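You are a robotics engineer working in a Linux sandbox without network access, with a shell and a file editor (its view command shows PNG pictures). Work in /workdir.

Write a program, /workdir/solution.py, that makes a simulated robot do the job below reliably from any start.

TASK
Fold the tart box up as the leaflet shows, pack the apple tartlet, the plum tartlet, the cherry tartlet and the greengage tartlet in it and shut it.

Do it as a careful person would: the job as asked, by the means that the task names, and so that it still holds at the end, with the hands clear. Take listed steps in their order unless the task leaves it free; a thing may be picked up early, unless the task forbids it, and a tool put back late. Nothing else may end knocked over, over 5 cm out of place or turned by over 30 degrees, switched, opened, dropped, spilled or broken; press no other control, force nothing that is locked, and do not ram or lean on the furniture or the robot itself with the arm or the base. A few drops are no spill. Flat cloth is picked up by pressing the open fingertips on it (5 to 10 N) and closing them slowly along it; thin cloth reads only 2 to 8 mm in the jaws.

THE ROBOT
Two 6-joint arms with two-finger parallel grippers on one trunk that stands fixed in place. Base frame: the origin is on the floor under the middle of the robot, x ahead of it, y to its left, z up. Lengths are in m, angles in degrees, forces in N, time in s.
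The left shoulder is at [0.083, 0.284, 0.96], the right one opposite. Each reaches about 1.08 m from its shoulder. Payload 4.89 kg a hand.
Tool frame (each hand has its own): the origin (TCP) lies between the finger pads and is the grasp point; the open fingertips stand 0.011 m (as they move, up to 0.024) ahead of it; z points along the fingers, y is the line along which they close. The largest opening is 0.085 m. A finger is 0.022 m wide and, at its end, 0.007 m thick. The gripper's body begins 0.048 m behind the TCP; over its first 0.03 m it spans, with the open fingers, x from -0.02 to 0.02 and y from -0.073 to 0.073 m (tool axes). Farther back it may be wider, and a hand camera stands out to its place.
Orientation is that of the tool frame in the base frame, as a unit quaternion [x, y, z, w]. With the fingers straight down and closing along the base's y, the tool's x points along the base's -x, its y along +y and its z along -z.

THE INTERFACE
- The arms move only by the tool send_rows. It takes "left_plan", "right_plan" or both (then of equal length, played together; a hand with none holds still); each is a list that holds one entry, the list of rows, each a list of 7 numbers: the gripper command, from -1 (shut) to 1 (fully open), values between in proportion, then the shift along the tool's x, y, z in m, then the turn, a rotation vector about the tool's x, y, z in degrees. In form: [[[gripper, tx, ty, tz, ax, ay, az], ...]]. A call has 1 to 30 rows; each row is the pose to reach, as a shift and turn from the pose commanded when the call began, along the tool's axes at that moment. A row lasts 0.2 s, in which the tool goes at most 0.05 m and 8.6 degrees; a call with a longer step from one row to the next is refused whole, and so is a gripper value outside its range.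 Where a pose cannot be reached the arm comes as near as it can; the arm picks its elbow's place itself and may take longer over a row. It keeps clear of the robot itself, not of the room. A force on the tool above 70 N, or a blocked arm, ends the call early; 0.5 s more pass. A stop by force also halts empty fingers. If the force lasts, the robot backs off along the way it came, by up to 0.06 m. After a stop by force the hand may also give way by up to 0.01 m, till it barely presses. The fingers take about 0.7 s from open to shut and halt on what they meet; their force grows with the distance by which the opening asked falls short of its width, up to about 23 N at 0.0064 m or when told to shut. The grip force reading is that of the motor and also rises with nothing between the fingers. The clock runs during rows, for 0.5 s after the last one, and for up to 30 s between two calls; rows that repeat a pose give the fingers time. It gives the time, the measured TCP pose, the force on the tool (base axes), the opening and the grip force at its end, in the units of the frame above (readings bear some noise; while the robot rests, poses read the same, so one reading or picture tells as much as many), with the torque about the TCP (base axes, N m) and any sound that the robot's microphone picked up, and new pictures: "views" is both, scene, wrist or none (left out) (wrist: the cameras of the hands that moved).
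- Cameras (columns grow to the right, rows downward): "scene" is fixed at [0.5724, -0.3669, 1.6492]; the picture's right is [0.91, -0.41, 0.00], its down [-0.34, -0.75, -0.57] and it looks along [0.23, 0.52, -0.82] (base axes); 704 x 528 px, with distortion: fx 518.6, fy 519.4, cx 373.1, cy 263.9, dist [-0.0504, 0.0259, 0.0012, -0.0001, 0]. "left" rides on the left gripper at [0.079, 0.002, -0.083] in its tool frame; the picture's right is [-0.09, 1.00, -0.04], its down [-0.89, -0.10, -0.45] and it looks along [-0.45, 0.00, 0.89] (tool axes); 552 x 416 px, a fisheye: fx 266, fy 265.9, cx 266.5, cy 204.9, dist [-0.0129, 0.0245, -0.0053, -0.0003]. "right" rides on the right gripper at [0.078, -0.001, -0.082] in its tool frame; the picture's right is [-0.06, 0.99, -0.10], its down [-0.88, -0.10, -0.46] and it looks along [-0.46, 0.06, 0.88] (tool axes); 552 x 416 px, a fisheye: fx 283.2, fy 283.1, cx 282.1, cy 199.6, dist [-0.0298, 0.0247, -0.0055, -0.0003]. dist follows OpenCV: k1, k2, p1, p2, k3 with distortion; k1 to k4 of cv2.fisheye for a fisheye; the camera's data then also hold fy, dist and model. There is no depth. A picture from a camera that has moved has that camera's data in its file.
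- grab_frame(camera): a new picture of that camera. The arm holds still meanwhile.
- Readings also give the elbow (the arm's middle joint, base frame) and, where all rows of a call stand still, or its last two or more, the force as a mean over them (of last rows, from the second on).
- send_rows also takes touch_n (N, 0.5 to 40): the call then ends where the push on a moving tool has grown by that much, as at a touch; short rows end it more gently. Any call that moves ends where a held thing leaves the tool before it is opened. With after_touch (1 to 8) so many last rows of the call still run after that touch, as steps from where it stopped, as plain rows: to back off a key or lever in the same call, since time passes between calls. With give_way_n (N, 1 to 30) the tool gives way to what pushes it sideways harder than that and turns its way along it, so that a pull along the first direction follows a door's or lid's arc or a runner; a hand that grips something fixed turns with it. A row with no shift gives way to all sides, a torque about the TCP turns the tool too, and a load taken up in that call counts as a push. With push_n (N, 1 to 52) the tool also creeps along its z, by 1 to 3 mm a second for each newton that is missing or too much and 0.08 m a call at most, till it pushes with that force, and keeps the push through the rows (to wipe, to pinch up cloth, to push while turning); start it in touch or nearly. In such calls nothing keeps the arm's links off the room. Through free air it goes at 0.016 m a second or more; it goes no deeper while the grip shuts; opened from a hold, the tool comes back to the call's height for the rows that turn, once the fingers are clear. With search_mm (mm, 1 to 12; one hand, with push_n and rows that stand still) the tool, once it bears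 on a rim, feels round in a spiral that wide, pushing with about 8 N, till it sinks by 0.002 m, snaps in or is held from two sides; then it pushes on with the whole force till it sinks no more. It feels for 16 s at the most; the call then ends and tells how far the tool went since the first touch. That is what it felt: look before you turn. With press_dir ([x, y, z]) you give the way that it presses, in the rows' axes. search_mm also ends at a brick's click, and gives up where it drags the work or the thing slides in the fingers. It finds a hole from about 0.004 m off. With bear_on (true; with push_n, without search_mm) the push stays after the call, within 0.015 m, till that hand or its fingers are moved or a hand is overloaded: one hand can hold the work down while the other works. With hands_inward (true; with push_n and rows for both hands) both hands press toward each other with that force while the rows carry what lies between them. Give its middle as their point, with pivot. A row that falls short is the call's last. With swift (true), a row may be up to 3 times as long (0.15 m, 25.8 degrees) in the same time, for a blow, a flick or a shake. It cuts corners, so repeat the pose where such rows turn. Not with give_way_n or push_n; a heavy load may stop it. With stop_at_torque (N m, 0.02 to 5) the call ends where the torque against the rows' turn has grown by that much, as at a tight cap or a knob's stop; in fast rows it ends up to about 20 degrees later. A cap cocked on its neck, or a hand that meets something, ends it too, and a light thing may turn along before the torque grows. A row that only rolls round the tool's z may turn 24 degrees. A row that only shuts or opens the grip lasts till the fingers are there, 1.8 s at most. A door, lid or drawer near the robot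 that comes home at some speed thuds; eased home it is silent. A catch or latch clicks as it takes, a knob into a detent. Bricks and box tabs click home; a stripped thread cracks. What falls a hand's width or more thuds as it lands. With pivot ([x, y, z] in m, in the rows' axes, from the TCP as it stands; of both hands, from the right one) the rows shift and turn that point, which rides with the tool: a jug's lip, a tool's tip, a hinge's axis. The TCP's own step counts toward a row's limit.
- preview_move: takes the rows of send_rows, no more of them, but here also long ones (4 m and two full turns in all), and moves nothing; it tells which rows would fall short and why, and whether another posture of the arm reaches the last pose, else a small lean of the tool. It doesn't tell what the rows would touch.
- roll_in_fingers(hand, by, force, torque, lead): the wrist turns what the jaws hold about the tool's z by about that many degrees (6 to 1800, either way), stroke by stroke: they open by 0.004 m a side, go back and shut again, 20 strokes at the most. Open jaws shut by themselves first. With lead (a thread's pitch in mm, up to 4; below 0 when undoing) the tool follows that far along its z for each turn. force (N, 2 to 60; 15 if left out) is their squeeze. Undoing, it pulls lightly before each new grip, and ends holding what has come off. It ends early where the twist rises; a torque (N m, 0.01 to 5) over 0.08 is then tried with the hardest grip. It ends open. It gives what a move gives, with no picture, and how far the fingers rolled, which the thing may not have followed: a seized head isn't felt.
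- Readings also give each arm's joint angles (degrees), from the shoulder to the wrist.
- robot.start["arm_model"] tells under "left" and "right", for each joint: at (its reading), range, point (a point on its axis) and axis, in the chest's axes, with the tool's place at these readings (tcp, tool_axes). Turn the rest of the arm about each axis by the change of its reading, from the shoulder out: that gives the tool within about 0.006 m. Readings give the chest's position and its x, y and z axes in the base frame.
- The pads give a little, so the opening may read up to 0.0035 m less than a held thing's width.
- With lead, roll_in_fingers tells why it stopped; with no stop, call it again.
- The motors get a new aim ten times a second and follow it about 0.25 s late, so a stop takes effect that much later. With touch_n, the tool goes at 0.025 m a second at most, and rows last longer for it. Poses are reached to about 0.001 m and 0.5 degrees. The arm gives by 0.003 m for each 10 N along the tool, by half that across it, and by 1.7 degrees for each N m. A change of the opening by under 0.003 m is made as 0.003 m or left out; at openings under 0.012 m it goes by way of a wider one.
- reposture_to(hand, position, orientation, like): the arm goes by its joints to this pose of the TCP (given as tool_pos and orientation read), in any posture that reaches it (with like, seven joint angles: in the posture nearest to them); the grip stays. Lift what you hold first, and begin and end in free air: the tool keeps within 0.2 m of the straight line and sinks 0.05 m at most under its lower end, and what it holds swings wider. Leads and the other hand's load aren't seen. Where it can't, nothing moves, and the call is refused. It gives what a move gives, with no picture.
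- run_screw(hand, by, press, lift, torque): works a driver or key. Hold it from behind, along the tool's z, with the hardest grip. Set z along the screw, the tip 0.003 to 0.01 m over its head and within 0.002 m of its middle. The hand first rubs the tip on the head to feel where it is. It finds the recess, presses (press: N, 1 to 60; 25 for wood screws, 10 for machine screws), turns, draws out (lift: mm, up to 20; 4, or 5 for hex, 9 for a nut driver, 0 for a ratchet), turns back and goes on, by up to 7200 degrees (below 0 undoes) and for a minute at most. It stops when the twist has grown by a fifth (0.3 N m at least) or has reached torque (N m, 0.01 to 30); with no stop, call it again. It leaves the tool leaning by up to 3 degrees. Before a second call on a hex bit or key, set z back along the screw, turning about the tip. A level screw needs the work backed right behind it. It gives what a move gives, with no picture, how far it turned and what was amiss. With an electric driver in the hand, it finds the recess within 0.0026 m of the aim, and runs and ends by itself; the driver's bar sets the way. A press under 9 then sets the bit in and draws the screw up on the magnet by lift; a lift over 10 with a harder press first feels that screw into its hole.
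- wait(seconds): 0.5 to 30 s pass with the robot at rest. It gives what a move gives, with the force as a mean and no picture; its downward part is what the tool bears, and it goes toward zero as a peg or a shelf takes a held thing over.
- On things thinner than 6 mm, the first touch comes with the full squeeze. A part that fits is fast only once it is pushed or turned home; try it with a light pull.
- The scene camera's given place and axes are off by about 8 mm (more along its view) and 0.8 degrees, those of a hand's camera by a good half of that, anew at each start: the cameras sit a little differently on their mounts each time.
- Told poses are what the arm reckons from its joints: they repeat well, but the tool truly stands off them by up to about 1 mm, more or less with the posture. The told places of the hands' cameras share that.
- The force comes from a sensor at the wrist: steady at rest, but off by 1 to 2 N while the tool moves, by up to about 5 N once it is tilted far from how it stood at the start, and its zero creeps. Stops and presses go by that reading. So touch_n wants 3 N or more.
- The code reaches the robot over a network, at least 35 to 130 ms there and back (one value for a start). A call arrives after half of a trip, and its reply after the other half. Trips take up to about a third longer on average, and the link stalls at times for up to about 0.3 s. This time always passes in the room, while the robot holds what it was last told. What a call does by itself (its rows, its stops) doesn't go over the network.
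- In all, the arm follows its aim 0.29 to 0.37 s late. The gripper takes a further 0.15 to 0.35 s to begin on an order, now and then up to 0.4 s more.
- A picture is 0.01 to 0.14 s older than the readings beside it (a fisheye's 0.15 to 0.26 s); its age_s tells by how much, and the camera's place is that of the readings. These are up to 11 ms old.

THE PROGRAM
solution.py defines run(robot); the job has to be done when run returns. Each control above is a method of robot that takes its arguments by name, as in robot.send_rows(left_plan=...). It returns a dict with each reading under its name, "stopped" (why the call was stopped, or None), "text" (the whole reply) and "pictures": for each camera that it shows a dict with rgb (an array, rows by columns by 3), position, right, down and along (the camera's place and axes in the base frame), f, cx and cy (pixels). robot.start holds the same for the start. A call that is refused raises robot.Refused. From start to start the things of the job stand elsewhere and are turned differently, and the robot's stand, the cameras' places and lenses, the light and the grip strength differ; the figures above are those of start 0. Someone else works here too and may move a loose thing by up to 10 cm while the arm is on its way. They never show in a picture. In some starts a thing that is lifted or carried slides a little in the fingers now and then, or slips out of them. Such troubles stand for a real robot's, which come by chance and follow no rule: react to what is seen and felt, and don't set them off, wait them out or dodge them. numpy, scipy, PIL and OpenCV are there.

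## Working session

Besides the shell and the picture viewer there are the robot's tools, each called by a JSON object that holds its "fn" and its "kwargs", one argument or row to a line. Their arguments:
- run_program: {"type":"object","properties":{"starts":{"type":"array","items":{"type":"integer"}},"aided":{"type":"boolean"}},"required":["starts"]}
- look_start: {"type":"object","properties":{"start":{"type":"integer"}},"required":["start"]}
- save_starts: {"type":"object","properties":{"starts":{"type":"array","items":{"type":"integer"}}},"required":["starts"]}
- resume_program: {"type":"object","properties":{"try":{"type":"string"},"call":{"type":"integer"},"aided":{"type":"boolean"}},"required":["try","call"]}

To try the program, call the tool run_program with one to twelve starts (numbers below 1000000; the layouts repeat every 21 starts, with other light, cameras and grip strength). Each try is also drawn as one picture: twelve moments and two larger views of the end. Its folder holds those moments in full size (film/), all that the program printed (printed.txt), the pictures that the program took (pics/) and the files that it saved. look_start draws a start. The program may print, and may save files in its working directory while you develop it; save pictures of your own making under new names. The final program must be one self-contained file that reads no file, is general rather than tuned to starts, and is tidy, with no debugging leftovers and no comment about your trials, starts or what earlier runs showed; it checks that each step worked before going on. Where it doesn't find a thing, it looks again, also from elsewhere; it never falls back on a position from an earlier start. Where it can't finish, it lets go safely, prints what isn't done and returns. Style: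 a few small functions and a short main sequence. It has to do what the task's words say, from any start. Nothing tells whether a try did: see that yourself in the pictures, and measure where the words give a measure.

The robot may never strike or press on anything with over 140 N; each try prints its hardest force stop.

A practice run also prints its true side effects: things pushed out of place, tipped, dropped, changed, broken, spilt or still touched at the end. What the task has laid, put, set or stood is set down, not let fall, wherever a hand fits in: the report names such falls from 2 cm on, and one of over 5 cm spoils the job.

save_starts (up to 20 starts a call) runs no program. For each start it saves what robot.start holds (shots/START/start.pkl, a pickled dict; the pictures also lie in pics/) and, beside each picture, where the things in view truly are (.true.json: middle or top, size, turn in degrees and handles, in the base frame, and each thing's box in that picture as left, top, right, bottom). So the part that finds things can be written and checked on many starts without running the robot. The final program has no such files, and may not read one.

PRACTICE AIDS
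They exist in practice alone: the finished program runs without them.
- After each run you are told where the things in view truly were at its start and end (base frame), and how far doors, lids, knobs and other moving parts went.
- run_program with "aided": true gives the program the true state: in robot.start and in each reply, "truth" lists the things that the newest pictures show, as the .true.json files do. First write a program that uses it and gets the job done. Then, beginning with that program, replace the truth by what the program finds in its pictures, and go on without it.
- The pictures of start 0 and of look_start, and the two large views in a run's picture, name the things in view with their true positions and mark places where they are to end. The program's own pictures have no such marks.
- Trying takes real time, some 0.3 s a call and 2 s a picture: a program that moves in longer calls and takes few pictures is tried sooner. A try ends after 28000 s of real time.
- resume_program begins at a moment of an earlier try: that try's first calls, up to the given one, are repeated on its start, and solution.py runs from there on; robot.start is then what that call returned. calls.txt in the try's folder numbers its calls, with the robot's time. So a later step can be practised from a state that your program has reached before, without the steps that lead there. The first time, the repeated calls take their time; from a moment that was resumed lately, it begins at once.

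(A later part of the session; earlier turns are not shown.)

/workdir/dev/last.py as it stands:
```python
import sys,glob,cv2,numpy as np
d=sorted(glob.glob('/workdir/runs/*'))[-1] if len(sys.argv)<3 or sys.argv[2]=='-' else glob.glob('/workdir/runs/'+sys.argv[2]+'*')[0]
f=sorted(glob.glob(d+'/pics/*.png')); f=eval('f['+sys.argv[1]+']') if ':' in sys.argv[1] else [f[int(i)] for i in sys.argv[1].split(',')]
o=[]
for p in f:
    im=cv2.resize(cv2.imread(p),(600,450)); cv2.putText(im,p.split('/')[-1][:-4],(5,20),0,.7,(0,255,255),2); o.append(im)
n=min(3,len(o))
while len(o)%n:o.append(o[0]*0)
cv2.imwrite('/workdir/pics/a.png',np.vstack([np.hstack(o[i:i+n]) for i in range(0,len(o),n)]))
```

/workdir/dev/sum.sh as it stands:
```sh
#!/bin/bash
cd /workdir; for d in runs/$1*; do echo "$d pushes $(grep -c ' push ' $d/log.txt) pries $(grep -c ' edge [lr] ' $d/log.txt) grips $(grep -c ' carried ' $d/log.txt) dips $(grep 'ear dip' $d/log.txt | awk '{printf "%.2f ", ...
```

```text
start 17: the program ran to its end; ended at 269 s after 106 calls; force stops 1, the hardest at 77 N; side effects: tart box inner is still touched; picture: runs/052_start17/film.png
truly, at the start (base frame, m): tart box middle [0.697, 0.223, 0.737], turned -8.0 degrees; apple tartlet middle [0.815, -0.226, 0.759], turned 31.0 degrees; tart box inside top [0.698, 0.225, 0.738], turned -8.0 degrees; plum tartlet middle [0.898, -0.132, 0.759], turned 92.0 degrees; cherry tartlet middle [0.825, -0.062, 0.759], turned 115.0 degrees; greengage tartlet middle [0.745, -0.176, 0.759], turned 64.0 degrees; tart box left side middle [0.594, 0.238, 0.737], turned to -0.0 degrees (shut 90.0, open 0.0); tart box back wall middle [0.713, 0.332, 0.737], turned to -0.0 degrees (shut 90.0, open 0.0); tart box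 left back ear middle [0.609, 0.346, 0.737], turned to 0.0 degrees (shut 90.0, open 0.0); tart box front wall middle [0.682, 0.115, 0.737], turned to -0.0 degrees (shut 90.0, open 0.0); tart box right side middle [0.801, 0.209, 0.737], turned to -0.0 degrees (shut 90.0, open 0.0); tart box left front ear middle [0.578, 0.129, 0.737], turned to -0.0 degrees (shut 90.0, open 0.0); tart box wall top middle [0.678, 0.086, 0.737], turned to -0.0 degrees (shut 90.0, open 0.0); tart box right back ear middle [0.816, 0.317, 0.737], turned to 0.0 degrees (shut 90.0, open 0.0); tart box inner wall middle [0.674, 0.058, 0.737], turned to 0.0 degrees (shut 90.0, open 0.0); tart box right front ear middle [0.785, 0.1, 0.737], turned to -0.0 degrees (shut 90.0, open 0.0)
truly, at the end (base frame, m): tart box middle [0.676, 0.222, 0.737], turned 4.0 degrees; apple tartlet middle [0.815, -0.226, 0.759], turned 31.0 degrees; tart box inside top [0.676, 0.224, 0.738], turned 4.0 degrees; plum tartlet middle [0.898, -0.132, 0.759], turned 92.0 degrees; cherry tartlet middle [0.825, -0.062, 0.759], turned 115.0 degrees; greengage tartlet middle [0.745, -0.176, 0.759], turned 64.0 degrees; tart box wall top middle [0.682, 0.141, 0.791], turned to 14.4 degrees (shut 90.0, open 0.0); tart box inner wall middle [0.68, 0.167, 0.789], turned to 85.1 degrees (shut 90.0, open 0.0); tart box front wall middle [0.682, 0.139, 0.763], turned to 91.9 degrees (shut 90.0, open 0.0); tart box left front ear middle [0.627, 0.146, 0.766], turned to 105.8 degrees (shut 90.0, open 0.0); tart box right side middle [0.758, 0.228, 0.762], turned to 82.4 degrees (shut 90.0, open 0.0); tart box left side middle [0.594, 0.217, 0.762], turned to 82.4 degrees (shut 90.0, open 0.0); tart box right back ear middle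 [0.725, 0.309, 0.766], turned to 85.6 degrees (shut 90.0, open 0.0); tart box left back ear middle [0.616, 0.302, 0.766], turned to 84.2 degrees (shut 90.0, open 0.0); tart box back wall middle [0.669, 0.332, 0.737], turned to 0.0 degrees (shut 90.0, open 0.0); tart box lid middle [0.662, 0.436, 0.737], turned to -0.0 degrees (shut 90.0, open 0.0)
truly, parts that move: tart box left side turns from 90 (shut) to 0 (open) degrees: -0 at the start, -0 to 134.8 on the way, 82.4 at the end; tart box back wall turns from 90 (shut) to 0 (open) degrees: -0 at the start, -0 to 3 on the way, 0 at the end; tart box left back ear turns from 90 (shut) to 0 (open) degrees: 0 at the start, -1.1 to 144.1 on the way, 84.2 at the end; tart box front wall turns from 90 (shut) to 0 (open) degrees: -0 at the start, -0 to 95.2 on the way, 91.9 at the end; tart box right side turns from 90 (shut) to 0 (open) degrees: -0 at the start, -0 to 133.8 on the way, 82.4 at the end; tart box left front ear turns from 90 (shut) to 0 (open) degrees: -0 at the start, -1.1 to 144.3 on the way, 105.8 at the end; tart box wall top turns from 90 (shut) to 0 (open) degrees: -0 at the start, -0 to 21.4 on the way, 14.4 at the end; tart box right back ear turns from 90 (shut) to 0 (open) degrees: 0 at the start, 0 to 145.5 on the way, 85.6 at the end

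start 18: the program ran to its end; ended at 780 s after 328 calls; force stops 0; side effects: none; picture: runs/052_start18/film.png
truly, at the start (base frame, m): tart box middle [0.752, 0.286, 0.748], turned 42.0 degrees; apple tartlet middle [0.822, 0.003, 0.768], turned -9.0 degrees; tart box inside top [0.75, 0.287, 0.749], turned 42.0 degrees; plum tartlet middle [0.804, -0.1, 0.768], turned 17.0 degrees; cherry tartlet middle [0.872, -0.044, 0.768], turned 166.0 degrees; greengage tartlet middle [0.735, -0.055, 0.768], turned 50.0 degrees; tart box lid middle [0.608, 0.445, 0.748], turned to -0.0 degrees (shut 90.0, open 0.0); tart box right lid wing middle [0.676, 0.51, 0.748], turned to 0.0 degrees (shut 90.0, open 0.0); tart box back wall middle [0.678, 0.367, 0.748], turned to -0.0 degrees (shut 90.0, open 0.0); tart box right back ear middle [0.756, 0.437, 0.748], turned to 0.0 degrees (shut 90.0, open 0.0); tart box lid flap middle [0.542, 0.519, 0.748], turned to 0.0 degrees (shut 90.0, open 0.0); tart box left lid wing middle [0.536, 0.384, 0.748], turned to 0.0 degrees (shut 90.0, open 0.0); tart box left back ear middle [0.601, 0.297, 0.748], turned to 0.0 degrees (shut 90.0, open 0.0); tart box right side middle [0.829, 0.356, 0.748], turned to -0.0 degrees (shut 90.0, open 0.0); tart box left side middle [0.674, 0.216, 0.748], turned to -0.0 degrees (shut 90.0, open 0.0); tart box front wall middle [0.825, 0.204, 0.748], turned to -0.0 degrees (shut 90.0, open 0.0)
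truly, at the end (base frame, m): tart box middle [0.701, 0.172, 0.748], turned 6.0 degrees; tart box lid middle [0.701, 0.179, 0.8], turned to 91.3 degrees (shut 90.0, open 0.0); tart box wall top middle [0.709, 0.092, 0.798], turned to 93.3 degrees (shut 90.0, open 0.0); tart box lid flap middle [0.708, 0.1, 0.781], turned to 88.1 degrees (shut 90.0, open 0.0); tart box right lid wing middle [0.776, 0.183, 0.781], turned to 88.4 degrees (shut 90.0, open 0.0); tart box inner wall middle [0.709, 0.095, 0.773], turned to 85.9 degrees (shut 90.0, open 0.0); tart box front wall middle [0.71, 0.088, 0.773], turned to 89.5 degrees (shut 90.0, open 0.0); tart box right front ear middle [0.759, 0.097, 0.773], turned to 89.6 degrees (shut 90.0, open 0.0); tart box right side middle [0.78, 0.18, 0.773], turned to 89.7 degrees (shut 90.0, open 0.0); tart box left lid wing middle [0.627, 0.168, 0.781], turned to 89.0 degrees (shut 90.0, open 0.0); tart box left front ear middle [0.66, 0.087, 0.773], turned to 89.6 degrees (shut 90.0, open 0.0); tart box left side middle [0.623, 0.164, 0.773], turned to 89.6 degrees (shut 90.0, open 0.0); tart box right back ear middle [0.744, 0.258, 0.773], turned to 89.4 degrees (shut 90.0, open 0.0); tart box back wall middle [0.693, 0.257, 0.773], turned to 87.4 degrees (shut 90.0, open 0.0); tart box left back ear middle [0.643, 0.248, 0.773], turned to 89.4 degrees (shut 90.0, open 0.0); pastry board middle [0.822, -0.057, 0.752], turned 128.0 degrees
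truly, parts that move: tart box lid turns from 90 (shut) to 0 (open) degrees: -0 at the start, -0.5 to 92 on the way, 91.3 at the end; tart box right lid wing turns from 90 (shut) to 0 (open) degrees: 0 at the start, 0 to 151 on the way, 88.4 at the end; tart box back wall turns from 90 (shut) to 0 (open) degrees: -0 at the start, -0.1 to 90.5 on the way, 87.4 at the end; tart box right back ear turns from 90 (shut) to 0 (open) degrees: 0 at the start, 0 to 145.5 on the way, 89.4 at the end; tart box lid flap turns from 90 (shut) to 0 (open) degrees: 0 at the start, 0 to 133.3 on the way, 88.1 at the end; tart box left lid wing turns from 90 (shut) to 0 (open) degrees: 0 at the start, 0 to 151.9 on the way, 89 at the end; tart box left back ear turns from 90 (shut) to 0 (open) degrees: 0 at the start, -0.3 to 144.2 on the way, 89.4 at the end; tart box right side turns from 90 (shut) to 0 (open) degrees: -0 at the start, -0 to 133.3 on the way, 89.7 at the end

start 20: the program ran to its end; ended at 258 s after 105 calls; force stops 1, the hardest at 77 N; side effects: tart box inner is still touched; picture: runs/052_start20/film.png
truly, at the start (base frame, m): tart box middle [0.731, 0.065, 0.738], turned -4.0 degrees; apple tartlet middle [0.937, -0.122, 0.759], turned -64.0 degrees; tart box inside top [0.731, 0.067, 0.74], turned -4.0 degrees; plum tartlet middle [0.986, -0.196, 0.759], turned -150.0 degrees; cherry tartlet middle [0.833, -0.217, 0.759], turned 175.0 degrees; greengage tartlet middle [0.887, -0.286, 0.759], turned -118.0 degrees; tart box left back ear middle [0.634, 0.181, 0.738], turned to 0.0 degrees (shut 90.0, open 0.0); tart box left side middle [0.627, 0.072, 0.738], turned to -0.0 degrees (shut 90.0, open 0.0); tart box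 left lid wing middle [0.651, 0.289, 0.738], turned to 0.0 degrees (shut 90.0, open 0.0); tart box left front ear middle [0.619, -0.038, 0.738], turned to -0.0 degrees (shut 90.0, open 0.0); tart box back wall middle [0.738, 0.175, 0.738], turned to -0.0 degrees (shut 90.0, open 0.0); tart box lid middle [0.745, 0.279, 0.738], turned to 0.0 degrees (shut 90.0, open 0.0); tart box front wall middle [0.724, -0.044, 0.738], turned to -0.0 degrees (shut 90.0, open 0.0); pastry board middle [0.908, -0.204, 0.743], turned 130.0 degrees; tart box inner wall middle [0.72, -0.102, 0.738], turned to 0.0 degrees (shut 90.0, open 0.0); tart box wall top middle [0.722, -0.073, 0.738], turned to -0.0 degrees (shut 90.0, open 0.0)
truly, at the end (base frame, m): tart box middle [0.67, 0.079, 0.738], turned -3.0 degrees; apple tartlet middle [0.937, -0.122, 0.759], turned -64.0 degrees; tart box inside top [0.67, 0.081, 0.74], turned -3.0 degrees; plum tartlet middle [0.986, -0.196, 0.759], turned -150.0 degrees; cherry tartlet middle [0.833, -0.217, 0.759], turned 175.0 degrees; greengage tartlet middle [0.887, -0.286, 0.759], turned -118.0 degrees; tart box wall top middle [0.666, -0.001, 0.793], turned to 14.8 degrees (shut 90.0, open 0.0); tart box inner wall middle [0.667, 0.025, 0.793], turned to 79.7 degrees (shut 90.0, open 0.0); tart box front wall middle [0.666, -0.003, 0.764], turned to 93.0 degrees (shut 90.0, open 0.0); tart box left front ear middle [0.61, 0.013, 0.768], turned to 112.3 degrees (shut 90.0, open 0.0); tart box right front ear middle [0.722, 0.007, 0.768], turned to 112.4 degrees (shut 90.0, open 0.0); tart box right side middle [0.753, 0.075, 0.764], turned to 81.3 degrees (shut 90.0, open 0.0); tart box left side middle [0.587, 0.083, 0.764], turned to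 81.3 degrees (shut 90.0, open 0.0); tart box right back ear middle [0.729, 0.16, 0.768], turned to 84.8 degrees (shut 90.0, open 0.0); tart box left back ear middle [0.619, 0.165, 0.768], turned to 85.0 degrees (shut 90.0, open 0.0); tart box back wall middle [0.675, 0.189, 0.739], turned to 0.0 degrees (shut 90.0, open 0.0)
truly, parts that move: tart box left back ear turns from 90 (shut) to 0 (open) degrees: 0 at the start, -1.6 to 145.5 on the way, 85 at the end; tart box left side turns from 90 (shut) to 0 (open) degrees: -0 at the start, -0.1 to 135.1 on the way, 81.3 at the end; tart box left lid wing turns from 90 (shut) to 0 (open) degrees: 0 at the start, 0 to 0 on the way, 0 at the end; tart box left front ear turns from 90 (shut) to 0 (open) degrees: -0 at the start, -1.6 to 142.6 on the way, 112.3 at the end; tart box back wall turns from 90 (shut) to 0 (open) degrees: -0 at the start, -0 to -0 on the way, 0 at the end; tart box lid turns from 90 (shut) to 0 (open) degrees: 0 at the start, 0 to 0 on the way, -0 at the end; tart box front wall turns from 90 (shut) to 0 (open) degrees: -0 at the start, -0.1 to 95.6 on the way, 93 at the end; tart box inner wall turns from 90 (shut) to 0 (open) degrees: 0 at the start, -1.5 to 79.7 on the way, 79.7 at the end

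start 1: the program ran to its end; ended at 753 s after 320 calls; force stops 0; side effects: none; picture: runs/052_start1/film.png
truly, at the start (base frame, m): tart box middle [0.801, 0.137, 0.748], turned -11.0 degrees; apple tartlet middle [0.872, -0.253, 0.768], turned -177.0 degrees; tart box inside top [0.801, 0.139, 0.75], turned -11.0 degrees; plum tartlet middle [0.765, -0.242, 0.768], turned 140.0 degrees; cherry tartlet middle [0.813, -0.329, 0.768], turned 28.0 degrees; greengage tartlet middle [0.814, -0.16, 0.768], turned -129.0 degrees; tart box left side middle [0.698, 0.157, 0.748], turned to -0.0 degrees (shut 90.0, open 0.0); tart box left front ear middle [0.677, 0.049, 0.748], turned to -0.0 degrees (shut 90.0, open 0.0); tart box left back ear middle [0.719, 0.264, 0.748], turned to 0.0 degrees (shut 90.0, open 0.0); pastry board middle [0.816, -0.241, 0.753], turned -43.0 degrees; tart box front wall middle [0.78, 0.029, 0.748], turned to -0.0 degrees (shut 90.0, open 0.0); tart box wall top middle [0.775, 0.001, 0.748], turned to -0.0 degrees (shut 90.0, open 0.0); tart box inner wall middle [0.769, -0.027, 0.748], turned to -0.0 degrees (shut 90.0, open 0.0); tart box back wall middle [0.822, 0.245, 0.748], turned to -0.0 degrees (shut 90.0, open 0.0); tart box left lid wing middle [0.749, 0.369, 0.748], turned to 0.0 degrees (shut 90.0, open 0.0)
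truly, at the end (base frame, m): tart box middle [0.702, 0.133, 0.748], turned 2.0 degrees; tart box lid middle [0.702, 0.14, 0.801], turned to 91.2 degrees (shut 90.0, open 0.0); tart box wall top middle [0.705, 0.052, 0.799], turned to 87.5 degrees (shut 90.0, open 0.0); tart box lid flap middle [0.705, 0.06, 0.782], turned to 88.3 degrees (shut 90.0, open 0.0); tart box right lid wing middle [0.777, 0.139, 0.782], turned to 88.1 degrees (shut 90.0, open 0.0); tart box inner wall middle [0.705, 0.056, 0.774], turned to 91.7 degrees (shut 90.0, open 0.0); tart box front wall middle [0.706, 0.048, 0.774], turned to 89.4 degrees (shut 90.0, open 0.0); tart box right side middle [0.781, 0.136, 0.774], turned to 89.5 degrees (shut 90.0, open 0.0); tart box left lid wing middle [0.627, 0.133, 0.782], turned to 89.0 degrees (shut 90.0, open 0.0); tart box left front ear middle [0.656, 0.05, 0.774], turned to 89.6 degrees (shut 90.0, open 0.0); tart box left side middle [0.623, 0.129, 0.774], turned to 89.5 degrees (shut 90.0, open 0.0); tart box right back ear middle [0.749, 0.216, 0.774], turned to 89.4 degrees (shut 90.0, open 0.0); tart box back wall middle [0.699, 0.218, 0.774], turned to 87.4 degrees (shut 90.0, open 0.0); tart box left back ear middle [0.648, 0.212, 0.774], turned to 89.4 degrees (shut 90.0, open 0.0); leaflet middle [1.08, 0.116, 0.879], turned -83.0 degrees; pastry board middle [0.816, -0.241, 0.753], turned -43.0 degrees
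truly, parts that move: tart box left side turns from 90 (shut) to 0 (open) degrees: -0 at the start, -0 to 134.8 on the way, 89.5 at the end; tart box left front ear turns from 90 (shut) to 0 (open) degrees: -0 at the start, -1.1 to 143.9 on the way, 89.6 at the end; tart box left back ear turns from 90 (shut) to 0 (open) degrees: 0 at the start, -1.1 to 144.9 on the way, 89.4 at the end; tart box front wall turns from 90 (shut) to 0 (open) degrees: -0 at the start, -0.1 to 92.5 on the way, 89.4 at the end; tart box wall top turns from 90 (shut) to 0 (open) degrees: -0 at the start, -1.8 to 87.9 on the way, 87.5 at the end; tart box inner wall turns from 90 (shut) to 0 (open) degrees: -0 at the start, -0.2 to 120.8 on the way, 91.7 at the end; tart box back wall turns from 90 (shut) to 0 (open) degrees: -0 at the start, -0.1 to 90.5 on the way, 87.4 at the end; tart box left lid wing turns from 90 (shut) to 0 (open) degrees: 0 at the start, 0 to 151.9 on the way, 89 at the end

start 2: the program ran to its end; ended at 796 s after 323 calls; force stops 0; side effects: tart box lid is still touched; tart box front is still touched; picture: runs/052_start2/film.png
truly, at the start (base frame, m): tart box middle [0.796, 0.131, 0.747], turned 15.0 degrees; apple tartlet middle [0.872, -0.261, 0.769], turned 123.0 degrees; tart box inside top [0.796, 0.133, 0.748], turned 15.0 degrees; plum tartlet middle [0.818, -0.388, 0.769], turned 68.0 degrees; cherry tartlet middle [0.898, -0.338, 0.769], turned -4.0 degrees; greengage tartlet middle [0.785, -0.304, 0.769], turned 113.0 degrees; tart box left side middle [0.696, 0.103, 0.747], turned to -0.0 degrees (shut 90.0, open 0.0); tart box left back ear middle [0.667, 0.208, 0.747], turned to 0.0 degrees (shut 90.0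, open 0.0); tart box left front ear middle [0.725, -0.003, 0.747], turned to -0.0 degrees (shut 90.0, open 0.0); tart box left lid wing middle [0.648, 0.315, 0.747], turned to 0.0 degrees (shut 90.0, open 0.0); tart box back wall middle [0.767, 0.237, 0.747], turned to -0.0 degrees (shut 90.0, open 0.0); tart box front wall middle [0.826, 0.025, 0.747], turned to -0.0 degrees (shut 90.0, open 0.0); tart box wall top middle [0.833, -0.003, 0.747], turned to -0.0 degrees (shut 90.0, open 0.0); tart box lid middle [0.739, 0.337, 0.747], turned to 0.0 degrees (shut 90.0, open 0.0); pastry board middle [0.859, -0.312, 0.752], turned -66.0 degrees; tart box inner wall middle [0.841, -0.03, 0.747], turned to 0.0 degrees (shut 90.0, open 0.0)
truly, at the end (base frame, m): tart box middle [0.758, 0.048, 0.747], turned -4.0 degrees; apple tartlet middle [0.792, 0.079, 0.759], turned -24.0 degrees; tart box inside top [0.758, 0.05, 0.748], turned -4.0 degrees; plum tartlet middle [0.728, 0.083, 0.759], turned 53.0 degrees; cherry tartlet middle [0.787, 0.011, 0.759], turned 127.0 degrees; greengage tartlet middle [0.722, 0.016, 0.759], turned 154.0 degrees; tart box wall top middle [0.752, -0.032, 0.798], turned to 93.3 degrees (shut 90.0, open 0.0); tart box front wall middle [0.752, -0.036, 0.772], turned to 90.2 degrees (shut 90.0, open 0.0); tart box inner wall middle [0.753, -0.029, 0.772], turned to 85.9 degrees (shut 90.0, open 0.0); tart box lid flap middle [0.758, 0.045, 0.916], turned to 77.8 degrees (shut 90.0, open 0.0); tart box lid middle [0.762, 0.109, 0.859], turned to 59.0 degrees (shut 90.0, open 0.0); tart box left lid wing middle [0.686, 0.096, 0.85], turned to 86.9 degrees (shut 90.0, open 0.0); tart box right lid wing middle [0.837, 0.085, 0.85], turned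 to 87.1 degrees (shut 90.0, open 0.0); tart box left side middle [0.679, 0.054, 0.772], turned to 89.7 degrees (shut 90.0, open 0.0); tart box right side middle [0.837, 0.042, 0.772], turned to 89.6 degrees (shut 90.0, open 0.0); tart box back wall middle [0.765, 0.143, 0.77], turned to 65.1 degrees (shut 90.0, open 0.0)
truly, parts that move: tart box left side turns from 90 (shut) to 0 (open) degrees: -0 at the start, -0 to 133.9 on the way, 89.7 at the end; tart box left back ear turns from 90 (shut) to 0 (open) degrees: 0 at the start, 0 to 145.8 on the way, 87.1 at the end; tart box left front ear turns from 90 (shut) to 0 (open) degrees: -0 at the start, -0.1 to 143.4 on the way, 89.6 at the end; tart box left lid wing turns from 90 (shut) to 0 (open) degrees: 0 at the start, 0 to 151.9 on the way, 86.9 at the end; tart box back wall turns from 90 (shut) to 0 (open) degrees: -0 at the start, -0.1 to 90.5 on the way, 65.1 at the end; tart box front wall turns from 90 (shut) to 0 (open) degrees: -0 at the start, -0 to 92.5 on the way, 90.2 at the end; tart box wall top turns from 90 (shut) to 0 (open) degrees: -0 at the start, -0 to 94 on the way, 93.3 at the end; tart box lid turns from 90 (shut) to 0 (open) degrees: 0 at the start, -0.8 to 92.2 on the way, 59 at the end

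start 5: the program ran to its end; ended at 979 s after 404 calls; force stops 0; side effects: none; picture: runs/052_start5/film.png
truly, at the start (base frame, m): tart box middle [0.812, 0.378, 0.737], turned 23.0 degrees; apple tartlet middle [0.953, 0.02, 0.757], turned 134.0 degrees; tart box inside top [0.812, 0.38, 0.738], turned 23.0 degrees; plum tartlet middle [1.022, 0.0, 0.757], turned -158.0 degrees; cherry tartlet middle [0.903, -0.041, 0.757], turned -2.0 degrees; greengage tartlet middle [0.955, -0.125, 0.757], turned 21.0 degrees; tart box left side middle [0.716, 0.338, 0.737], turned to -0.0 degrees (shut 90.0, open 0.0); tart box left back ear middle [0.674, 0.439, 0.737], turned to 0.0 degrees (shut 90.0, open 0.0); tart box left front ear middle [0.759, 0.237, 0.737], turned to -0.0 degrees (shut 90.0, open 0.0); tart box left lid wing middle [0.641, 0.542, 0.737], turned to 0.0 degrees (shut 90.0, open 0.0); tart box back wall middle [0.77, 0.48, 0.737], turned to -0.0 degrees (shut 90.0, open 0.0); tart box front wall middle [0.855, 0.277, 0.737], turned to -0.0 degrees (shut 90.0, open 0.0); tart box wall top middle [0.866, 0.251, 0.737], turned to -0.0 degrees (shut 90.0, open 0.0); tart box inner wall middle [0.877, 0.224, 0.737], turned to -0.0 degrees (shut 90.0, open 0.0); tart box lid middle [0.729, 0.576, 0.737], turned to -0.0 degrees (shut 90.0, open 0.0)
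truly, at the end (base frame, m): tart box wall top middle [0.843, 0.111, 0.788], turned to 90.2 degrees (shut 90.0, open 0.0); tart box lid middle [0.834, 0.198, 0.784], turned to 94.7 degrees (shut 90.0, open 0.0); tart box inner wall middle [0.843, 0.114, 0.762], turned to 89.0 degrees (shut 90.0, open 0.0); tart box front wall middle [0.844, 0.107, 0.762], turned to 89.4 degrees (shut 90.0, open 0.0); tart box lid flap middle [0.842, 0.119, 0.76], turned to 85.1 degrees (shut 90.0, open 0.0); tart box left lid wing middle [0.76, 0.188, 0.764], turned to 89.0 degrees (shut 90.0, open 0.0); tart box left side middle [0.756, 0.183, 0.762], turned to 89.7 degrees (shut 90.0, open 0.0); tart box right side middle [0.914, 0.199, 0.762], turned to 89.7 degrees (shut 90.0, open 0.0); tart box back wall middle [0.827, 0.276, 0.762], turned to 87.7 degrees (shut 90.0, open 0.0); leaflet middle [1.134, 0.535, 0.868], turned -83.0 degrees; pastry board middle [0.958, -0.037, 0.741], turned -40.0 degrees
truly, parts that move: tart box left side turns from 90 (shut) to 0 (open) degrees: -0 at the start, -3.1 to 134.2 on the way, 89.7 at the end; tart box left back ear turns from 90 (shut) to 0 (open) degrees: 0 at the start, -0.2 to 145 on the way, 89.5 at the end; tart box left front ear turns from 90 (shut) to 0 (open) degrees: -0 at the start, -0.2 to 142.3 on the way, 89.6 at the end; tart box left lid wing turns from 90 (shut) to 0 (open) degrees: 0 at the start, -2.2 to 152.2 on the way, 89 at the end; tart box back wall turns from 90 (shut) to 0 (open) degrees: -0 at the start, -0.2 to 90.5 on the way, 87.7 at the end; tart box front wall turns from 90 (shut) to 0 (open) degrees: -0 at the start, -0 to 92.6 on the way, 89.4 at the end; tart box wall top turns from 90 (shut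) to 0 (open) degrees: -0 at the start, -0 to 91.5 on the way, 90.2 at the end; tart box inner wall turns from 90 (shut) to 0 (open) degrees: -0 at the start, -2.4 to 123.3 on the way, 89 at the end
```

```bash
cd /workdir && dev/sum.sh 052 200; for s in 3 6 11 17 20 8 16 15 18 1 2 5; do echo "-- $s"; grep -E " drawn | pin l|done raise_front| tipped | taken " runs/052_start$s/log.txt | cut -c1-230; done
```

```text
runs/052_start1 pushes 2 pries 6 grips 4 dips 0.41 0.57 0.38 0.46  shut 1.00 
#320 753s == done shut_lid true [ 0.1 -1.5 -0.4] 0.0 tilt 0 BW=87 FW=89 IW=92 LBE=89 LFE=90 LLW=89 LS=90 L=91 LF=88 RBE=89 RLW=88 RS=90 WT=88
runs/052_start11 pushes 5 pries 3 grips 0 dips 0.23 0.29 0.30 0.34  shut 
#128 383s    > ['stops so far: 1, the hardest at 75 N', 'stopped in row 5 (left hand): the force on the tool passed its limit at 75 N (the readings are from after the stop); the commanded pose is now 
#128 383s FAILED roll_inner_wall Trouble('the left hand was stopped in row 5 (left hand): the force on the tool passed its limit at 75 N (the readings are from after the stop); the commanded pose is n
runs/052_start15 pushes 1 pries 6 grips 4 dips 0.46 0.62 0.39 0.46  shut 1.00 
#320 770s == done shut_lid true [-0.2 -2.  -0.4] 0.1 tilt 0 BW=87 FW=90 IW=86 LBE=89 LFE=90 LLW=89 LS=90 L=91 LF=88 RBE=89 RLW=88 RS=90 WT=93
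runs/052_start16 pushes 2 pries 6 grips 6 dips 0.30 0.46 0.41 0.47  shut 1.00 
#362 875s == done shut_lid true [ 0.1 -2.3 -0.3] 0.3 tilt 0 BW=87 FW=89 IW=90 LFE=90 LLW=89 LS=90 L=91 LF=88 RBE=89 RLW=89 RS=90 WT=90
runs/052_start17 pushes 1 pries 3 grips 0 dips 0.24 0.33 0.37 0.44  shut 
#103 268s    > ['stops so far: 1, the hardest at 77 N', 'stopped in row 5 (left hand): the force on the tool passed its limit at 77 N (the readings are from after the stop); the commanded pose is now 
#103 268s FAILED roll_inner_wall Trouble('the left hand was stopped in row 5 (left hand): the force on the tool passed its limit at 77 N (the readings are from after the stop); the commanded pose is n
runs/052_start18 pushes 2 pries 6 grips 4 dips 0.49 0.55 0.33 0.34  shut 1.00 
#328 780s == done shut_lid true [ 0.6 -2.   0.3] -0.2 tilt 0 BW=87 FW=90 IW=86 LBE=89 LFE=90 LLW=89 LS=90 L=91 LF=88 RBE=89 RFE=90 RLW=88 RS=90 WT=93
runs/052_start2 pushes 2 pries 6 grips 4 dips 0.35 0.58 0.32 0.39  shut 0.09 
#320 796s FAILED shut_lid Trouble("the lid's wings do not go in") 
runs/052_start20 pushes 1 pries 3 grips 0 dips 0.49 0.39 0.47 0.46  shut 
#102 258s    > ['stops so far: 1, the hardest at 77 N', 'stopped in row 4 (left hand): the force on the tool passed its limit at 77 N (the readings are from after the stop); the commanded pose is now 
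#102 258s FAILED roll_inner_wall Trouble('the left hand was stopped in row 4 (left hand): the force on the tool passed its limit at 77 N (the readings are from after the stop); the commanded pose is n
runs/052_start3 pushes 3 pries 7 grips 0 dips 0.28 0.23 0.38 0.32  shut 
#155 389s    > ['stops so far: 1, the hardest at 79 N', 'stopped in row 5 (left hand): the force on the tool passed its limit at 79 N (the readings are from after the stop); the commanded pose is now 
#155 389s FAILED roll_inner_wall Trouble('the left hand was stopped in row 5 (left hand): the force on the tool passed its limit at 79 N (the readings are from after the stop); the commanded pose is n
runs/052_start5 pushes 4 pries 6 grips 6 dips 0.40 0.47 0.36 0.40  shut 0.09 
#401 978s FAILED shut_lid Trouble('the box cannot be made out') 
runs/052_start6 pushes 8 pries 4 grips 0 dips 0.35 0.54 0.33 0.38  shut 
#154 408s    > ['stops so far: 1, the hardest at 76 N', 'stopped in row 5 (left hand): the force on the tool passed its limit at 76 N (the readings are from after the stop); the commanded pose is now 
#154 408s FAILED roll_inner_wall Trouble('the left hand was stopped in row 5 (left hand): the force on the tool passed its limit at 76 N (the readings are from after the stop); the commanded pose is n
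runs/052_start8 pushes 2 pries 6 grips 4 dips 0.33 0.36 0.34 0.37  shut 0.36 1.00 
#335 820s == done shut_lid true [-0.4 -2.  -0.5] 0.3 tilt 0 BW=88 FW=90 IW=86 LFE=90 LLW=88 LS=90 L=94 LF=86 RBE=90 RLW=88 RS=90 WT=93
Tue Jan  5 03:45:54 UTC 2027
-- 3
#137 359s drawn r cmd [  0.  -79.2  73.8] meas [ -0.  -81.1  73.9] F [ 0.5 -2.9 -8.7] w 3.2 
#141 364s drawn r cmd [  0.  -79.2  56.4] meas [  0.7 -80.3  62.4] F [-3.5 -2.7  3.6] w 2.8 
#142 364s pin l cmd [ 1.1 41.8  6.8] meas [ 1.7 42.4  6.8] F [ 1.2  0.1 43.6] w 0.0 true [0.7 1.1 0.1] -0.4 tilt 0 FW=92 LBE=84 LFE=96 LS=72 RBE=85 RFE=97 RS=75
#145 367s == done raise_front true [0.6 1.3 0.1] -0.2 tilt 0 FW=51 IW=17 LBE=84 LFE=82 LS=72 RBE=85 RFE=84 RS=75 WT=3
#147 373s tipped r cmd [ 45.  -61.8  60.2] meas [ 45.5 -61.7  65.4] F [-1.5 -2.6 10.1] w 0.0 
#150 380s taken l cmd [ -0.  -42.8  57.3] meas [  0.3 -43.2  68.3] F [-3.8  0.5 25.1] w 0.0 
-- 6
#136 379s drawn r cmd [ -0.  -79.2  73.8] meas [  0.9 -80.8  70.4] F [ 2.9 -3.1 -8.2] w 3.3 
#140 384s drawn r cmd [ -0.  -79.2  59.7] meas [  1.  -79.9  64. ] F [-1.2 -2.5  5.4] w 3.3 
#141 384s pin l cmd [ 0.8 41.9  6.4] meas [ 1.2 42.7  6.6] F [-0.1  0.4 43.1] w 0.0 true [ 0.6  2.  -0. ] -0.5 tilt 0 FW=92 LBE=85 LFE=99 LS=76 RBE=85 RFE=98 RS=74
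#144 386s == done raise_front true [ 0.6  2.  -0. ] -0.5 tilt 0 FW=52 IW=17 LBE=85 LFE=83 LS=76 RBE=85 RFE=83 RS=74 WT=2
#146 392s tipped r cmd [ 45.  -61.8  60.2] meas [ 44.7 -61.2  64.5] F [-1.4 -1.7  7.8] w 0.0 
#149 399s taken l cmd [  0.  -42.8  57.3] meas [ -0.1 -41.9  69.2] F [-6.5  0.3 26.8] w 0.0 
-- 11
#113 357s drawn r cmd [ -0.  -79.2  73.8] meas [  0.3 -81.3  77.2] F [-0.2 -3.6  7.3] w 2.9 
#114 358s drawn r cmd [ -0.  -79.2  74.7] meas [  0.3 -81.2  77.2] F [-1.3 -3.4  5.9] w 2.9 
#115 358s pin l cmd [-0.5 42.6  6.3] meas [-0.4 43.2  6.6] F [ 0.9  1.  44.1] w 0.0 true [-1.   1.4  0.2] 0.0 tilt 0 FW=92 LBE=84 LFE=96 LS=76 RBE=86 RFE=96 RS=75
#118 361s == done raise_front true [-1.   1.4  0.2] 0.0 tilt 0 FW=49 IW=20 LBE=84 LFE=84 LS=76 RBE=86 RFE=84 RS=75 WT=3
#120 367s tipped r cmd [ 45.  -61.8  60.2] meas [ 45.4 -61.9  64.2] F [-0.2 -1.4  8.2] w 0.0 
#123 373s taken l cmd [  0.  -42.8  57.3] meas [ -0.1 -41.9  68.6] F [-5.5  1.4 25.5] w 0.0 
-- 17
#85 238s drawn r cmd [  0.  -79.2  73.8] meas [ -0.  -80.6  74. ] F [ 0.2 -2.5 -8.7] w 2.7 
#89 243s drawn r cmd [  0.  -79.2  58.4] meas [ -0.  -79.9  65.3] F [-4.1 -3.4  5.5] w 2.7 
#90 243s pin l cmd [-1.1 42.1  6.4] meas [-0.9 42.9  6.6] F [ 1.1 -1.4 42.8] w 0.0 true [-1.3  1.2 -0.4] 0.4 tilt 0 FW=93 IW=-4 LBE=84 LFE=102 LS=76 RBE=86 RFE=101 RS=75
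#93 246s == done raise_front true [-1.3  1.2 -0.4] 0.4 tilt 0 FW=52 IW=12 LBE=84 LFE=84 LS=76 RBE=86 RFE=83 RS=75 WT=5
#95 252s tipped r cmd [ 45.  -61.8  60.2] meas [ 45.5 -61.5  63.8] F [-1.8 -1.6  6.7] w 0.0 
#98 259s taken l cmd [  0.  -42.8  57.3] meas [  0.2 -39.9  67.2] F [-6.2  6.4 23. ] w 0.0 
-- 20
#86 232s drawn r cmd [ -0.  -79.2  73.8] meas [  0.2 -81.2  70.3] F [-3.4 -4.  -7.5] w 2.8 
#88 234s drawn r cmd [ -0.  -79.2  66.5] meas [  0.1 -80.1  69.9] F [-7.5 -3.3  5.7] w 2.8 
#89 234s pin l cmd [-0.7 41.1  6.5] meas [ 0.  41.8  6.7] F [-0.4 -1.2 44.8] w 0.0 true [ 0.2  0.7 -0. ] -0.0 tilt 0 FW=93 LBE=85 LFE=102 LS=76 RBE=85 RFE=102 RS=76
#92 236s == done raise_front true [ 0.2  0.7 -0. ] -0.0 tilt 0 FW=51 IW=18 LBE=85 LFE=83 LS=76 RBE=85 RFE=83 RS=76 WT=2
#94 242s tipped r cmd [ 45.  -61.8  60.2] meas [ 45.  -61.8  63.9] F [-0.6 -1.8  6.9] w 0.0 
#97 249s taken l cmd [ -0.  -42.8  57.3] meas [  0.9 -42.1  68.1] F [-7.3  2.2 24.9] w 0.0 
-- 8
#94 255s drawn r cmd [  0.  -79.2  73.8] meas [  0.1 -81.2  75.8] F [-1.  -3.9  2.4] w 2.9 
#95 256s drawn r cmd [  0.  -79.2  72.8] meas [  0.2 -80.9  75.7] F [-0.9 -2.3  5. ] w 2.9 
#96 256s pin l cmd [-1.3 41.4  6.5] meas [-0.3 42.3  6.4] F [-1.   1.2 44.5] w 0.0 true [-1.   1.5 -0.5] -0.1 tilt 0 FW=92 LBE=85 LFE=96 LS=77 RBE=85 RFE=95 RS=75
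#99 259s == done raise_front true [-1.   1.5 -0.5] -0.1 tilt 0 FW=49 IW=24 LBE=85 LFE=83 LS=77 RBE=85 RFE=83 RS=75 WT=2
#101 265s tipped r cmd [ 45.  -61.8  60.2] meas [ 45.1 -61.7  64.7] F [-2.6 -3.1  8.1] w 0.0 
#104 272s taken l cmd [  0.  -42.8  57.3] meas [  0.1 -42.9  59.6] F [-0.6 -0.6  6.8] w 0.0 
-- 16
#93 257s drawn r cmd [ -0.  -79.2  73.8] meas [ -0.5 -79.8  75.9] F [-3.2 -3.3  6.8] w 2.7 
#93 257s drawn r cmd [ -0.  -79.2  73.8] meas [ -0.5 -79.8  75.9] F [-3.2 -3.3  6.8] w 2.7 
#94 257s pin l cmd [-0.9 42.4  6.5] meas [-0.7 43.3  6.5] F [-2.2  0.4 45.4] w 0.0 true [-0.6  1.5 -0.3] 0.0 tilt 0 FW=93 IW=-2 LBE=85 LFE=100 LS=76 RBE=84 RFE=99 RS=75
#97 260s == done raise_front true [-0.6  1.5 -0.3] 0.0 tilt 0 FW=48 IW=24 LBE=85 LFE=84 LS=76 RBE=84 RFE=83 RS=75 WT=4
#99 266s tipped r cmd [ 45.  -61.8  60.2] meas [ 45.7 -62.4  65.6] F [-0.7 -3.2 10.6] w 0.0 
#102 272s taken l cmd [ -0.  -42.8  57.3] meas [ -0.4 -43.1  63. ] F [-2.9 -0.9 13.8] w 0.0 
-- 15
#89 242s drawn r cmd [ -0.  -79.2  73.8] meas [ -0.2 -80.7  75.1] F [ 0.1 -3.7  2.5] w 3.2 
#90 244s drawn r cmd [ -0.  -79.2  72.8] meas [ -0.2 -80.5  75.1] F [-0.1 -3.7  4.7] w 3.2 
#91 244s pin l cmd [-0.8 43.1  6.4] meas [ 0.2 43.8  6.4] F [-0.   0.9 45.4] w 0.0 true [-0.4  1.2 -0.4] 0.6 tilt 0 FW=92 IW=-3 LBE=85 LFE=97 LS=76 RBE=85 RFE=96 RS=75
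#94 246s == done raise_front true [-0.4  1.2 -0.4] 0.6 tilt 0 FW=49 IW=21 LBE=85 LFE=84 LS=76 RBE=85 RFE=84 RS=75 WT=5
#96 252s tipped r cmd [ 45.  -61.8  60.2] meas [ 44.8 -62.7  65.4] F [-1.6 -4.9  8.5] w 0.0 
#99 259s taken l cmd [  0.  -42.8  57.3] meas [  0.6 -42.5  59.5] F [-0.5  0.4  6.8] w 0.0 
-- 18
#94 256s drawn r cmd [ -0.  -79.2  73.8] meas [  0.4 -80.5  72.5] F [ 1.4 -3.5 -1.9] w 2.9 
#97 260s drawn r cmd [ -0.  -79.2  68.2] meas [  0.7 -79.9  72.4] F [-2.8 -2.7  3.4] w 2.9 
#98 260s pin l cmd [-0.7 41.7  6.4] meas [-0.6 42.7  6.4] F [ 1.1  0.2 43.1] w 0.0 true [0.  1.3 0.3] 0.2 tilt 0 FW=93 LBE=84 LFE=101 LS=76 RBE=85 RFE=101 RS=75
#101 262s == done raise_front true [0.  1.3 0.3] 0.2 tilt 0 FW=52 IW=19 LBE=84 LFE=84 LS=76 RBE=85 RFE=83 RS=75 WT=2
#103 268s tipped r cmd [ 45.  -61.8  60.2] meas [ 46.1 -61.9  64.7] F [ 0.4 -4.   8.4] w 0.0 
#106 275s taken l cmd [  0.  -42.8  57.3] meas [ -0.  -42.4  59.8] F [-2.   0.1  7.6] w 0.0 
-- 1
#92 246s drawn r cmd [  0.  -79.2  73.8] meas [  0.8 -80.4  75.2] F [-0.9 -3.1  4.2] w 2.9 
#92 246s drawn r cmd [  0.  -79.2  73.8] meas [  0.8 -80.4  75.2] F [-0.9 -3.1  4.2] w 2.9 
#93 246s pin l cmd [-0.5 43.5  6.6] meas [-0.1 44.   6.6] F [-1.  -0.4 44.4] w 0.0 true [-0.   1.7 -0.4] -0.1 tilt 0 FW=92 LBE=85 LFE=99 LS=76 RBE=85 RFE=99 RS=75 WT=-2
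#96 249s == done raise_front true [-0.   1.7 -0.4] -0.1 tilt 0 FW=48 IW=23 LBE=85 LFE=84 LS=76 RBE=85 RFE=84 RS=75 WT=2
#98 254s tipped r cmd [ 45.  -61.8  60.2] meas [ 45.  -63.2  66.2] F [-3.5 -7.1 11.3] w 0.0 
#101 261s taken l cmd [ -0.  -42.8  57.3] meas [  0.6 -43.1  61. ] F [-1.9 -0.8  8.4] w 0.0 
-- 2
#94 255s drawn r cmd [  0.  -79.2  73.8] meas [ -0.2 -80.4  71.5] F [-0.7 -4.1 -5.5] w 2.8 
#97 259s drawn r cmd [  0.  -79.2  66.8] meas [  0.1 -79.2  71.1] F [-2.2 -4.1  3.8] w 2.8 
#98 259s pin l cmd [-0.6 42.1  6.2] meas [-0.3 43.6  6.4] F [ 1.1  0.6 46.3] w 0.0 true [0.5 2.5 0.2] 0.4 tilt 0 FW=92 IW=-3 LBE=85 LFE=99 LS=76 RBE=84 RFE=99 RS=76
#101 262s == done raise_front true [0.5 2.5 0.2] 0.4 tilt 0 FW=51 IW=18 LBE=85 LFE=84 LS=76 RBE=84 RFE=83 RS=76 WT=4
#103 268s tipped r cmd [ 45.  -61.8  60.2] meas [ 45.6 -62.1  64.3] F [-0.9 -2.1  6.8] w 0.0 
#106 274s taken l cmd [  0.  -42.8  57.3] meas [  0.5 -43.7  59.2] F [-1.2 -0.7  5.2] w 0.0 
-- 5
#107 298s drawn r cmd [ -0.  -79.2  73.8] meas [  0.1 -80.2  72.4] F [ 2.6 -3.1 -7.1] w 3.1 
#114 308s drawn r cmd [ -0.  -79.2  68. ] meas [  0.1 -79.   71.9] F [-2.1 -2.9  9.3] w 3.1 
#115 308s pin l cmd [ 0.3 41.6  6.5] meas [ 0.7 43.2  6.4] F [-2.3  2.3 45.8] w 0.0 true [-0.1  3.   1.5] -0.2 tilt 0 FW=92 IW=-2 LBE=85 LFE=99 LS=76 RBE=86 RFE=98 RS=75
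#118 310s == done raise_front true [0.1 3.  1.5] -0.4 tilt 0 FW=52 IW=18 LBE=85 LFE=83 LS=76 RBE=86 RFE=84 RS=75 WT=3
#120 316s tipped r cmd [ 45.  -61.8  60.2] meas [ 45.9 -62.7  64.9] F [-0.8 -5.5  8.5] w 0.0 
#123 323s taken l cmd [ -0.  -42.8  57.3] meas [  0.5 -42.4  59.8] F [-1.9  0.6  6.5] w 0.0 
```

```bash
cd /workdir && sed -n '/done pack/,$p' runs/052_start2/log.txt | cut -c1-220; for s in 8 5 16; do echo "-- $s"; grep -E " swung | entered | closed " runs/052_start$s/log.txt | cut -c1-200; done
```

```text
#293 696s == done pack true [0.1 2.  0.2] 0.1 tilt 0 BW=28 FW=90 IW=86 LBE=84 LLW=89 LS=90 LF=77 RBE=84 RS=90 WT=93
#294 698s locate [756.9  56.6 745.3] -3.4 moved [-0.1 -0.2] 0.0 share 0.92 true [0.2 2.2 0.2] 0.1 tilt 0 BW=28 FW=90 IW=86 LBE=84 LLW=89 LS=90 LF=77 RBE=84 RS=90 WT=93
#299 723s swung l cmd [  0.    1.2 109.1] meas [  0.5   1.3 110.1] F [ 0.3 -1.3  1. ] w 0.0 true [ 0.2 -2.   0.2] 0.1 tilt 0 BW=90 FW=90 IW=86 LLW=89 LS=90 L=55 LF=77 RLW=90 RS=90 WT=93
#302 728s spanned l cmd [-0.  52.5 59.8] meas [ 0.5 53.  61. ] F [0.5 0.5 0.5] w 80.4 true [ 0.5 -1.9  0.2] -0.3 tilt 0 BW=90 FW=90 IW=86 LBE=90 LLW=89 L=64 LF=77 RBE=90 RLW=90 WT=93
#305 733s bent r cmd [  0.  -73.2  63.3] meas [  0.2 -73.3  63.7] F [ 0.1 -1.2  0.4] w 0.0 true [0.6 2.4 0.2] -0.3 tilt 0 BW=90 FW=90 IW=86 LBE=90 LLW=89 L=66 LF=102 RBE=90 RLW=90 WT=93
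#307 734s entered l cmd [-0.  48.9 53. ] meas [ 0.6 49.4 55.8] F [0.9 0.4 2.7] w 80.8 true [0.7 1.7 0.2] -0.3 tilt 0 BW=90 FW=90 IW=86 LBE=90 LLW=89 L=76 LF=104 RBE=90 RLW=90 WT=93
#310 738s closed l cmd [ 0.  46.4 43.6] meas [ 0.7 46.8 44.7] F [ 0.3 -1.2  0.6] w 80.4 true [ 1.2 -1.6  0.2] -0.6 tilt 0 BW=90 FW=90 IW=86 LBE=90 LLW=89 L=92 LF=88 RBE=90 RLW=90 WT=93
#315 768s shut share 0.09090909090909091 0.0
#316 772s locate [757.2  53.8 745.3] -3.8 moved [ 0.5 -2.8] -0.4 share 0.84 true [0.4 1.5 0.2] -0.2 tilt 0 IW=86 LBE=87 LLW=89 LS=90 L=57 LF=78 RBE=87 RLW=90 RS=90 WT=93
#320 796s    > ['touch']
#320 796s FAILED shut_lid Trouble("the lid's wings do not go in") 
#321 796s true [ 1.2 -5.8  0.2] -0.4 tilt 0 BW=65 FW=90 IW=86 LLW=87 LS=90 L=59 LF=78 RLW=87 RS=90 WT=93
#322 796s true [ 1.2 -5.8  0.2] -0.4 tilt 0 BW=65 FW=90 IW=86 LLW=87 LS=90 L=59 LF=78 RLW=87 RS=90 WT=93
#323 796s true [ 1.2 -5.8  0.2] -0.4 tilt 0 BW=65 FW=90 IW=86 LLW=87 LS=90 L=59 LF=78 RLW=87 RS=90 WT=93
-- 8
#296 703s swung l cmd [  0.    1.2 109.1] meas [  0.3   1.6 109.4] F [2.1 0.8 0. ] w 0.0 true [-0.  -2.8 -0.5] 0.1 tilt 0 BW=90 FW=90 IW=86 LLW=88 LS=90 L=55 LF=78 RLW=88 RS=90 WT=93
#304 714s entered l cmd [-0.  48.9 53. ] meas [ 0.7 49.  55.6] F [-0.4  1.8  3.6] w 80.8 true [ 0.3 -1.8 -0.5] -0.3 tilt 0 BW=90 FW=90 IW=86 LBE=90 LLW=88 L=76 LF=111 RBE=90 RLW=88 WT=93
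#307 717s closed l cmd [-0.  46.4 43.6] meas [ 0.8 46.  44.5] F [1.2 1.2 1.2] w 80.5 true [ 0.3 -2.1 -0.5] -0.3 tilt 0 BW=90 FW=90 IW=86 LBE=90 LLW=88 L=92 LF=88 RBE=90 RLW=88 WT=93
#318 777s swung l cmd [  0.    1.2 109.1] meas [ -0.8   0.8 109.2] F [ 2.   0.6 -1. ] w 0.0 true [ 0.3  0.4 -0.5] 0.2 tilt 0 BW=87 FW=90 IW=86 LBE=89 LLW=88 LS=90 L=88 LF=90 RBE=89 RLW=88 RS=90 WT=93
#326 787s entered l cmd [-0.  48.9 53. ] meas [-0.4 48.2 52.8] F [ 1.8  0.5 -1.3] w 80.5 true [ 0.1 -1.6 -0.5] 0.2 tilt 0 BW=87 FW=90 IW=86 LBE=89 LLW=88 LS=90 L=89 LF=90 RBE=89 RLW=88 RS=90 WT=93
#329 791s closed l cmd [-0.  46.4 43.6] meas [-0.6 46.8 44.4] F [1.5 1.3 0.6] w 80.5 true [-0.4 -2.  -0.5] 0.3 tilt 0 BW=88 FW=90 IW=86 LBE=90 LLW=88 LS=90 L=94 LF=85 RBE=90 RLW=88 RS=90 WT=93
-- 5
#365 894s swung l cmd [  0.    1.2 109.1] meas [ -0.5   1.9 109.2] F [0.5 0.6 0.9] w 0.0 true [-0.8 -1.9  1.5] -0.2 tilt 0 BW=90 FW=89 IW=89 LLW=89 L=55 LF=78 RBE=90 RLW=89 RS=89 WT=90
#373 905s entered l cmd [-0.  48.9 53. ] meas [-0.2 50.4 55.2] F [-1.   2.2  4.5] w 81.3 true [-0.  -1.2  1.5] -0.1 tilt 0 BW=90 FW=89 IW=89 LBE=90 LLW=89 L=76 LF=112 RBE=90 RLW=89 WT=90
#376 908s closed l cmd [ 0.  46.4 43.6] meas [-1.  47.1 44.5] F [-0.2  1.7  2.8] w 80.9 true [-0.4 -1.8  1.5] 0.3 tilt 0 BW=90 FW=89 IW=89 LBE=90 LLW=89 L=92 LF=88 RBE=90 RLW=89 WT=90
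-- 16
#345 830s swung l cmd [  0.    1.2 109.1] meas [  0.1   1.5 109.3] F [0.  0.1 1.2] w 0.0 true [ 0.3  0.2 -0.3] 0.1 tilt 0 BW=90 FW=89 IW=90 LLW=90 LS=89 L=56 LF=78 RLW=89 RS=89 WT=90
#353 841s entered l cmd [ 0.  48.9 53. ] meas [ 0.1 49.7 55.3] F [0.  1.5 4.8] w 80.4 true [ 0.4 -1.8 -0.3] 0.3 tilt 0 BW=89 FW=89 IW=90 LBE=90 LLW=90 L=76 LF=110 RBE=90 RLW=89 WT=90
#356 845s closed l cmd [ 0.  46.4 43.6] meas [-0.1 47.1 44.6] F [-0.6  0.5  3.1] w 80.0 true [ 0.3 -2.8 -0.3] 0.3 tilt 0 BW=90 FW=89 IW=90 LBE=90 LLW=90 L=92 LF=89 RBE=90 RLW=89 WT=90
```

```bash
cd /workdir && for d in runs/047* runs/049*; do echo -n "$d "; grep -E " taken " $d/log.txt | cut -c35-120; echo; done | grep meas; python dev/last.py "-3:" 052_start17; sed -n '/shut share/,$p' runs/052_start5/log.txt | cut -c1-200
```

```text
runs/047_start1   57.3] meas [  0.4 -42.8  60.9] F [-1.4 -0.5  8.9] w 0.0 
runs/047_start11   57.3] meas [ -0.  -42.5  60.2] F [-1.5 -0.6  7.4] w 0.0 
runs/047_start2   57.3] meas [  0.5 -43.   59.2] F [-1.  -0.6  5.6] w 0.0 
runs/047_start4  57.3] meas [  0.3 -43.   59.2] F [-1.3 -2.3  5.5] w 0.0 
runs/047_start5   57.3] meas [  0.3 -42.6  59.8] F [-1.  -0.6  5. ] w 0.0 
runs/047_start7  57.3] meas [  0.2 -42.8  59.6] F [-0.6  0.4  6.8] w 0.0 
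runs/047_start8   57.3] meas [  0.  -43.2  59.7] F [-1.  -0.3  5.2] w 0.0 
runs/047_start9  57.3] meas [ -0.2 -42.9  60.8] F [-0.9 -0.5  8. ] w 0.0 
runs/049_start13   57.3] meas [ -0.2 -42.7  59.5] F [-1.1 -0.   5.9] w 0.0 
runs/049_start16   57.3] meas [ -0.3 -43.5  61.7] F [-2.8 -1.2 11. ] w 0.0 
runs/049_start8   57.3] meas [  0.  -43.4  59.6] F [-1.9 -0.3  5.2] w 0.0 
#381 938s shut share 0.09090909090909091 1.0
#382 942s locate [838.5 187.7 734. ] 6.0 moved [ 2.8 -4.1] 0.1 share 0.66 true [-3.2  3.   1.5] 0.1 tilt 0 BW=87 FW=89 LBE=89 LLW=89 LS=90 L=89 LF=90 RBE=89 RLW=89 RS=90 WT=90
#384 947s    > ['touch']
#388 954s locate [836.3 178.9 734. ] 6.0 moved [-3.1 -8.6] -0.0 share 0.53 true [ 0.2 12.2  1.5] -0.2 tilt 0 BW=88 FW=89 LBE=90 LLW=89 LS=90 L=95 LF=85 RBE=90 RLW=89 RS=90 WT=90
#390 958s    > ['touch']
#394 965s locate [836.5 178.  734. ] 6.0 moved [ 0.1 -0.9] -0.1 share 0.55 true [ 0.2 13.   1.5] -0.2 tilt 0 BW=88 FW=89 LBE=90 LLW=89 LS=90 L=95 LF=85 RBE=90 RLW=89 RS=90 WT=90
#396 969s    > ['touch']
#401 978s FAILED shut_lid Trouble('the box cannot be made out') 
#402 978s true [ 0.2 13.   1.5] -0.2 tilt 0 BW=88 FW=89 IW=89 LBE=90 LLW=89 LS=90 L=95 LF=85 RBE=90 RLW=89 RS=90 WT=90
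#403 978s BW=88 FW=89 IW=89 LLW=89 LS=90 L=95 LF=85 RS=90 WT=90
#404 978s BW=88 FW=89 IW=89 LLW=89 LS=90 L=95 LF=85 RS=90 WT=90
```

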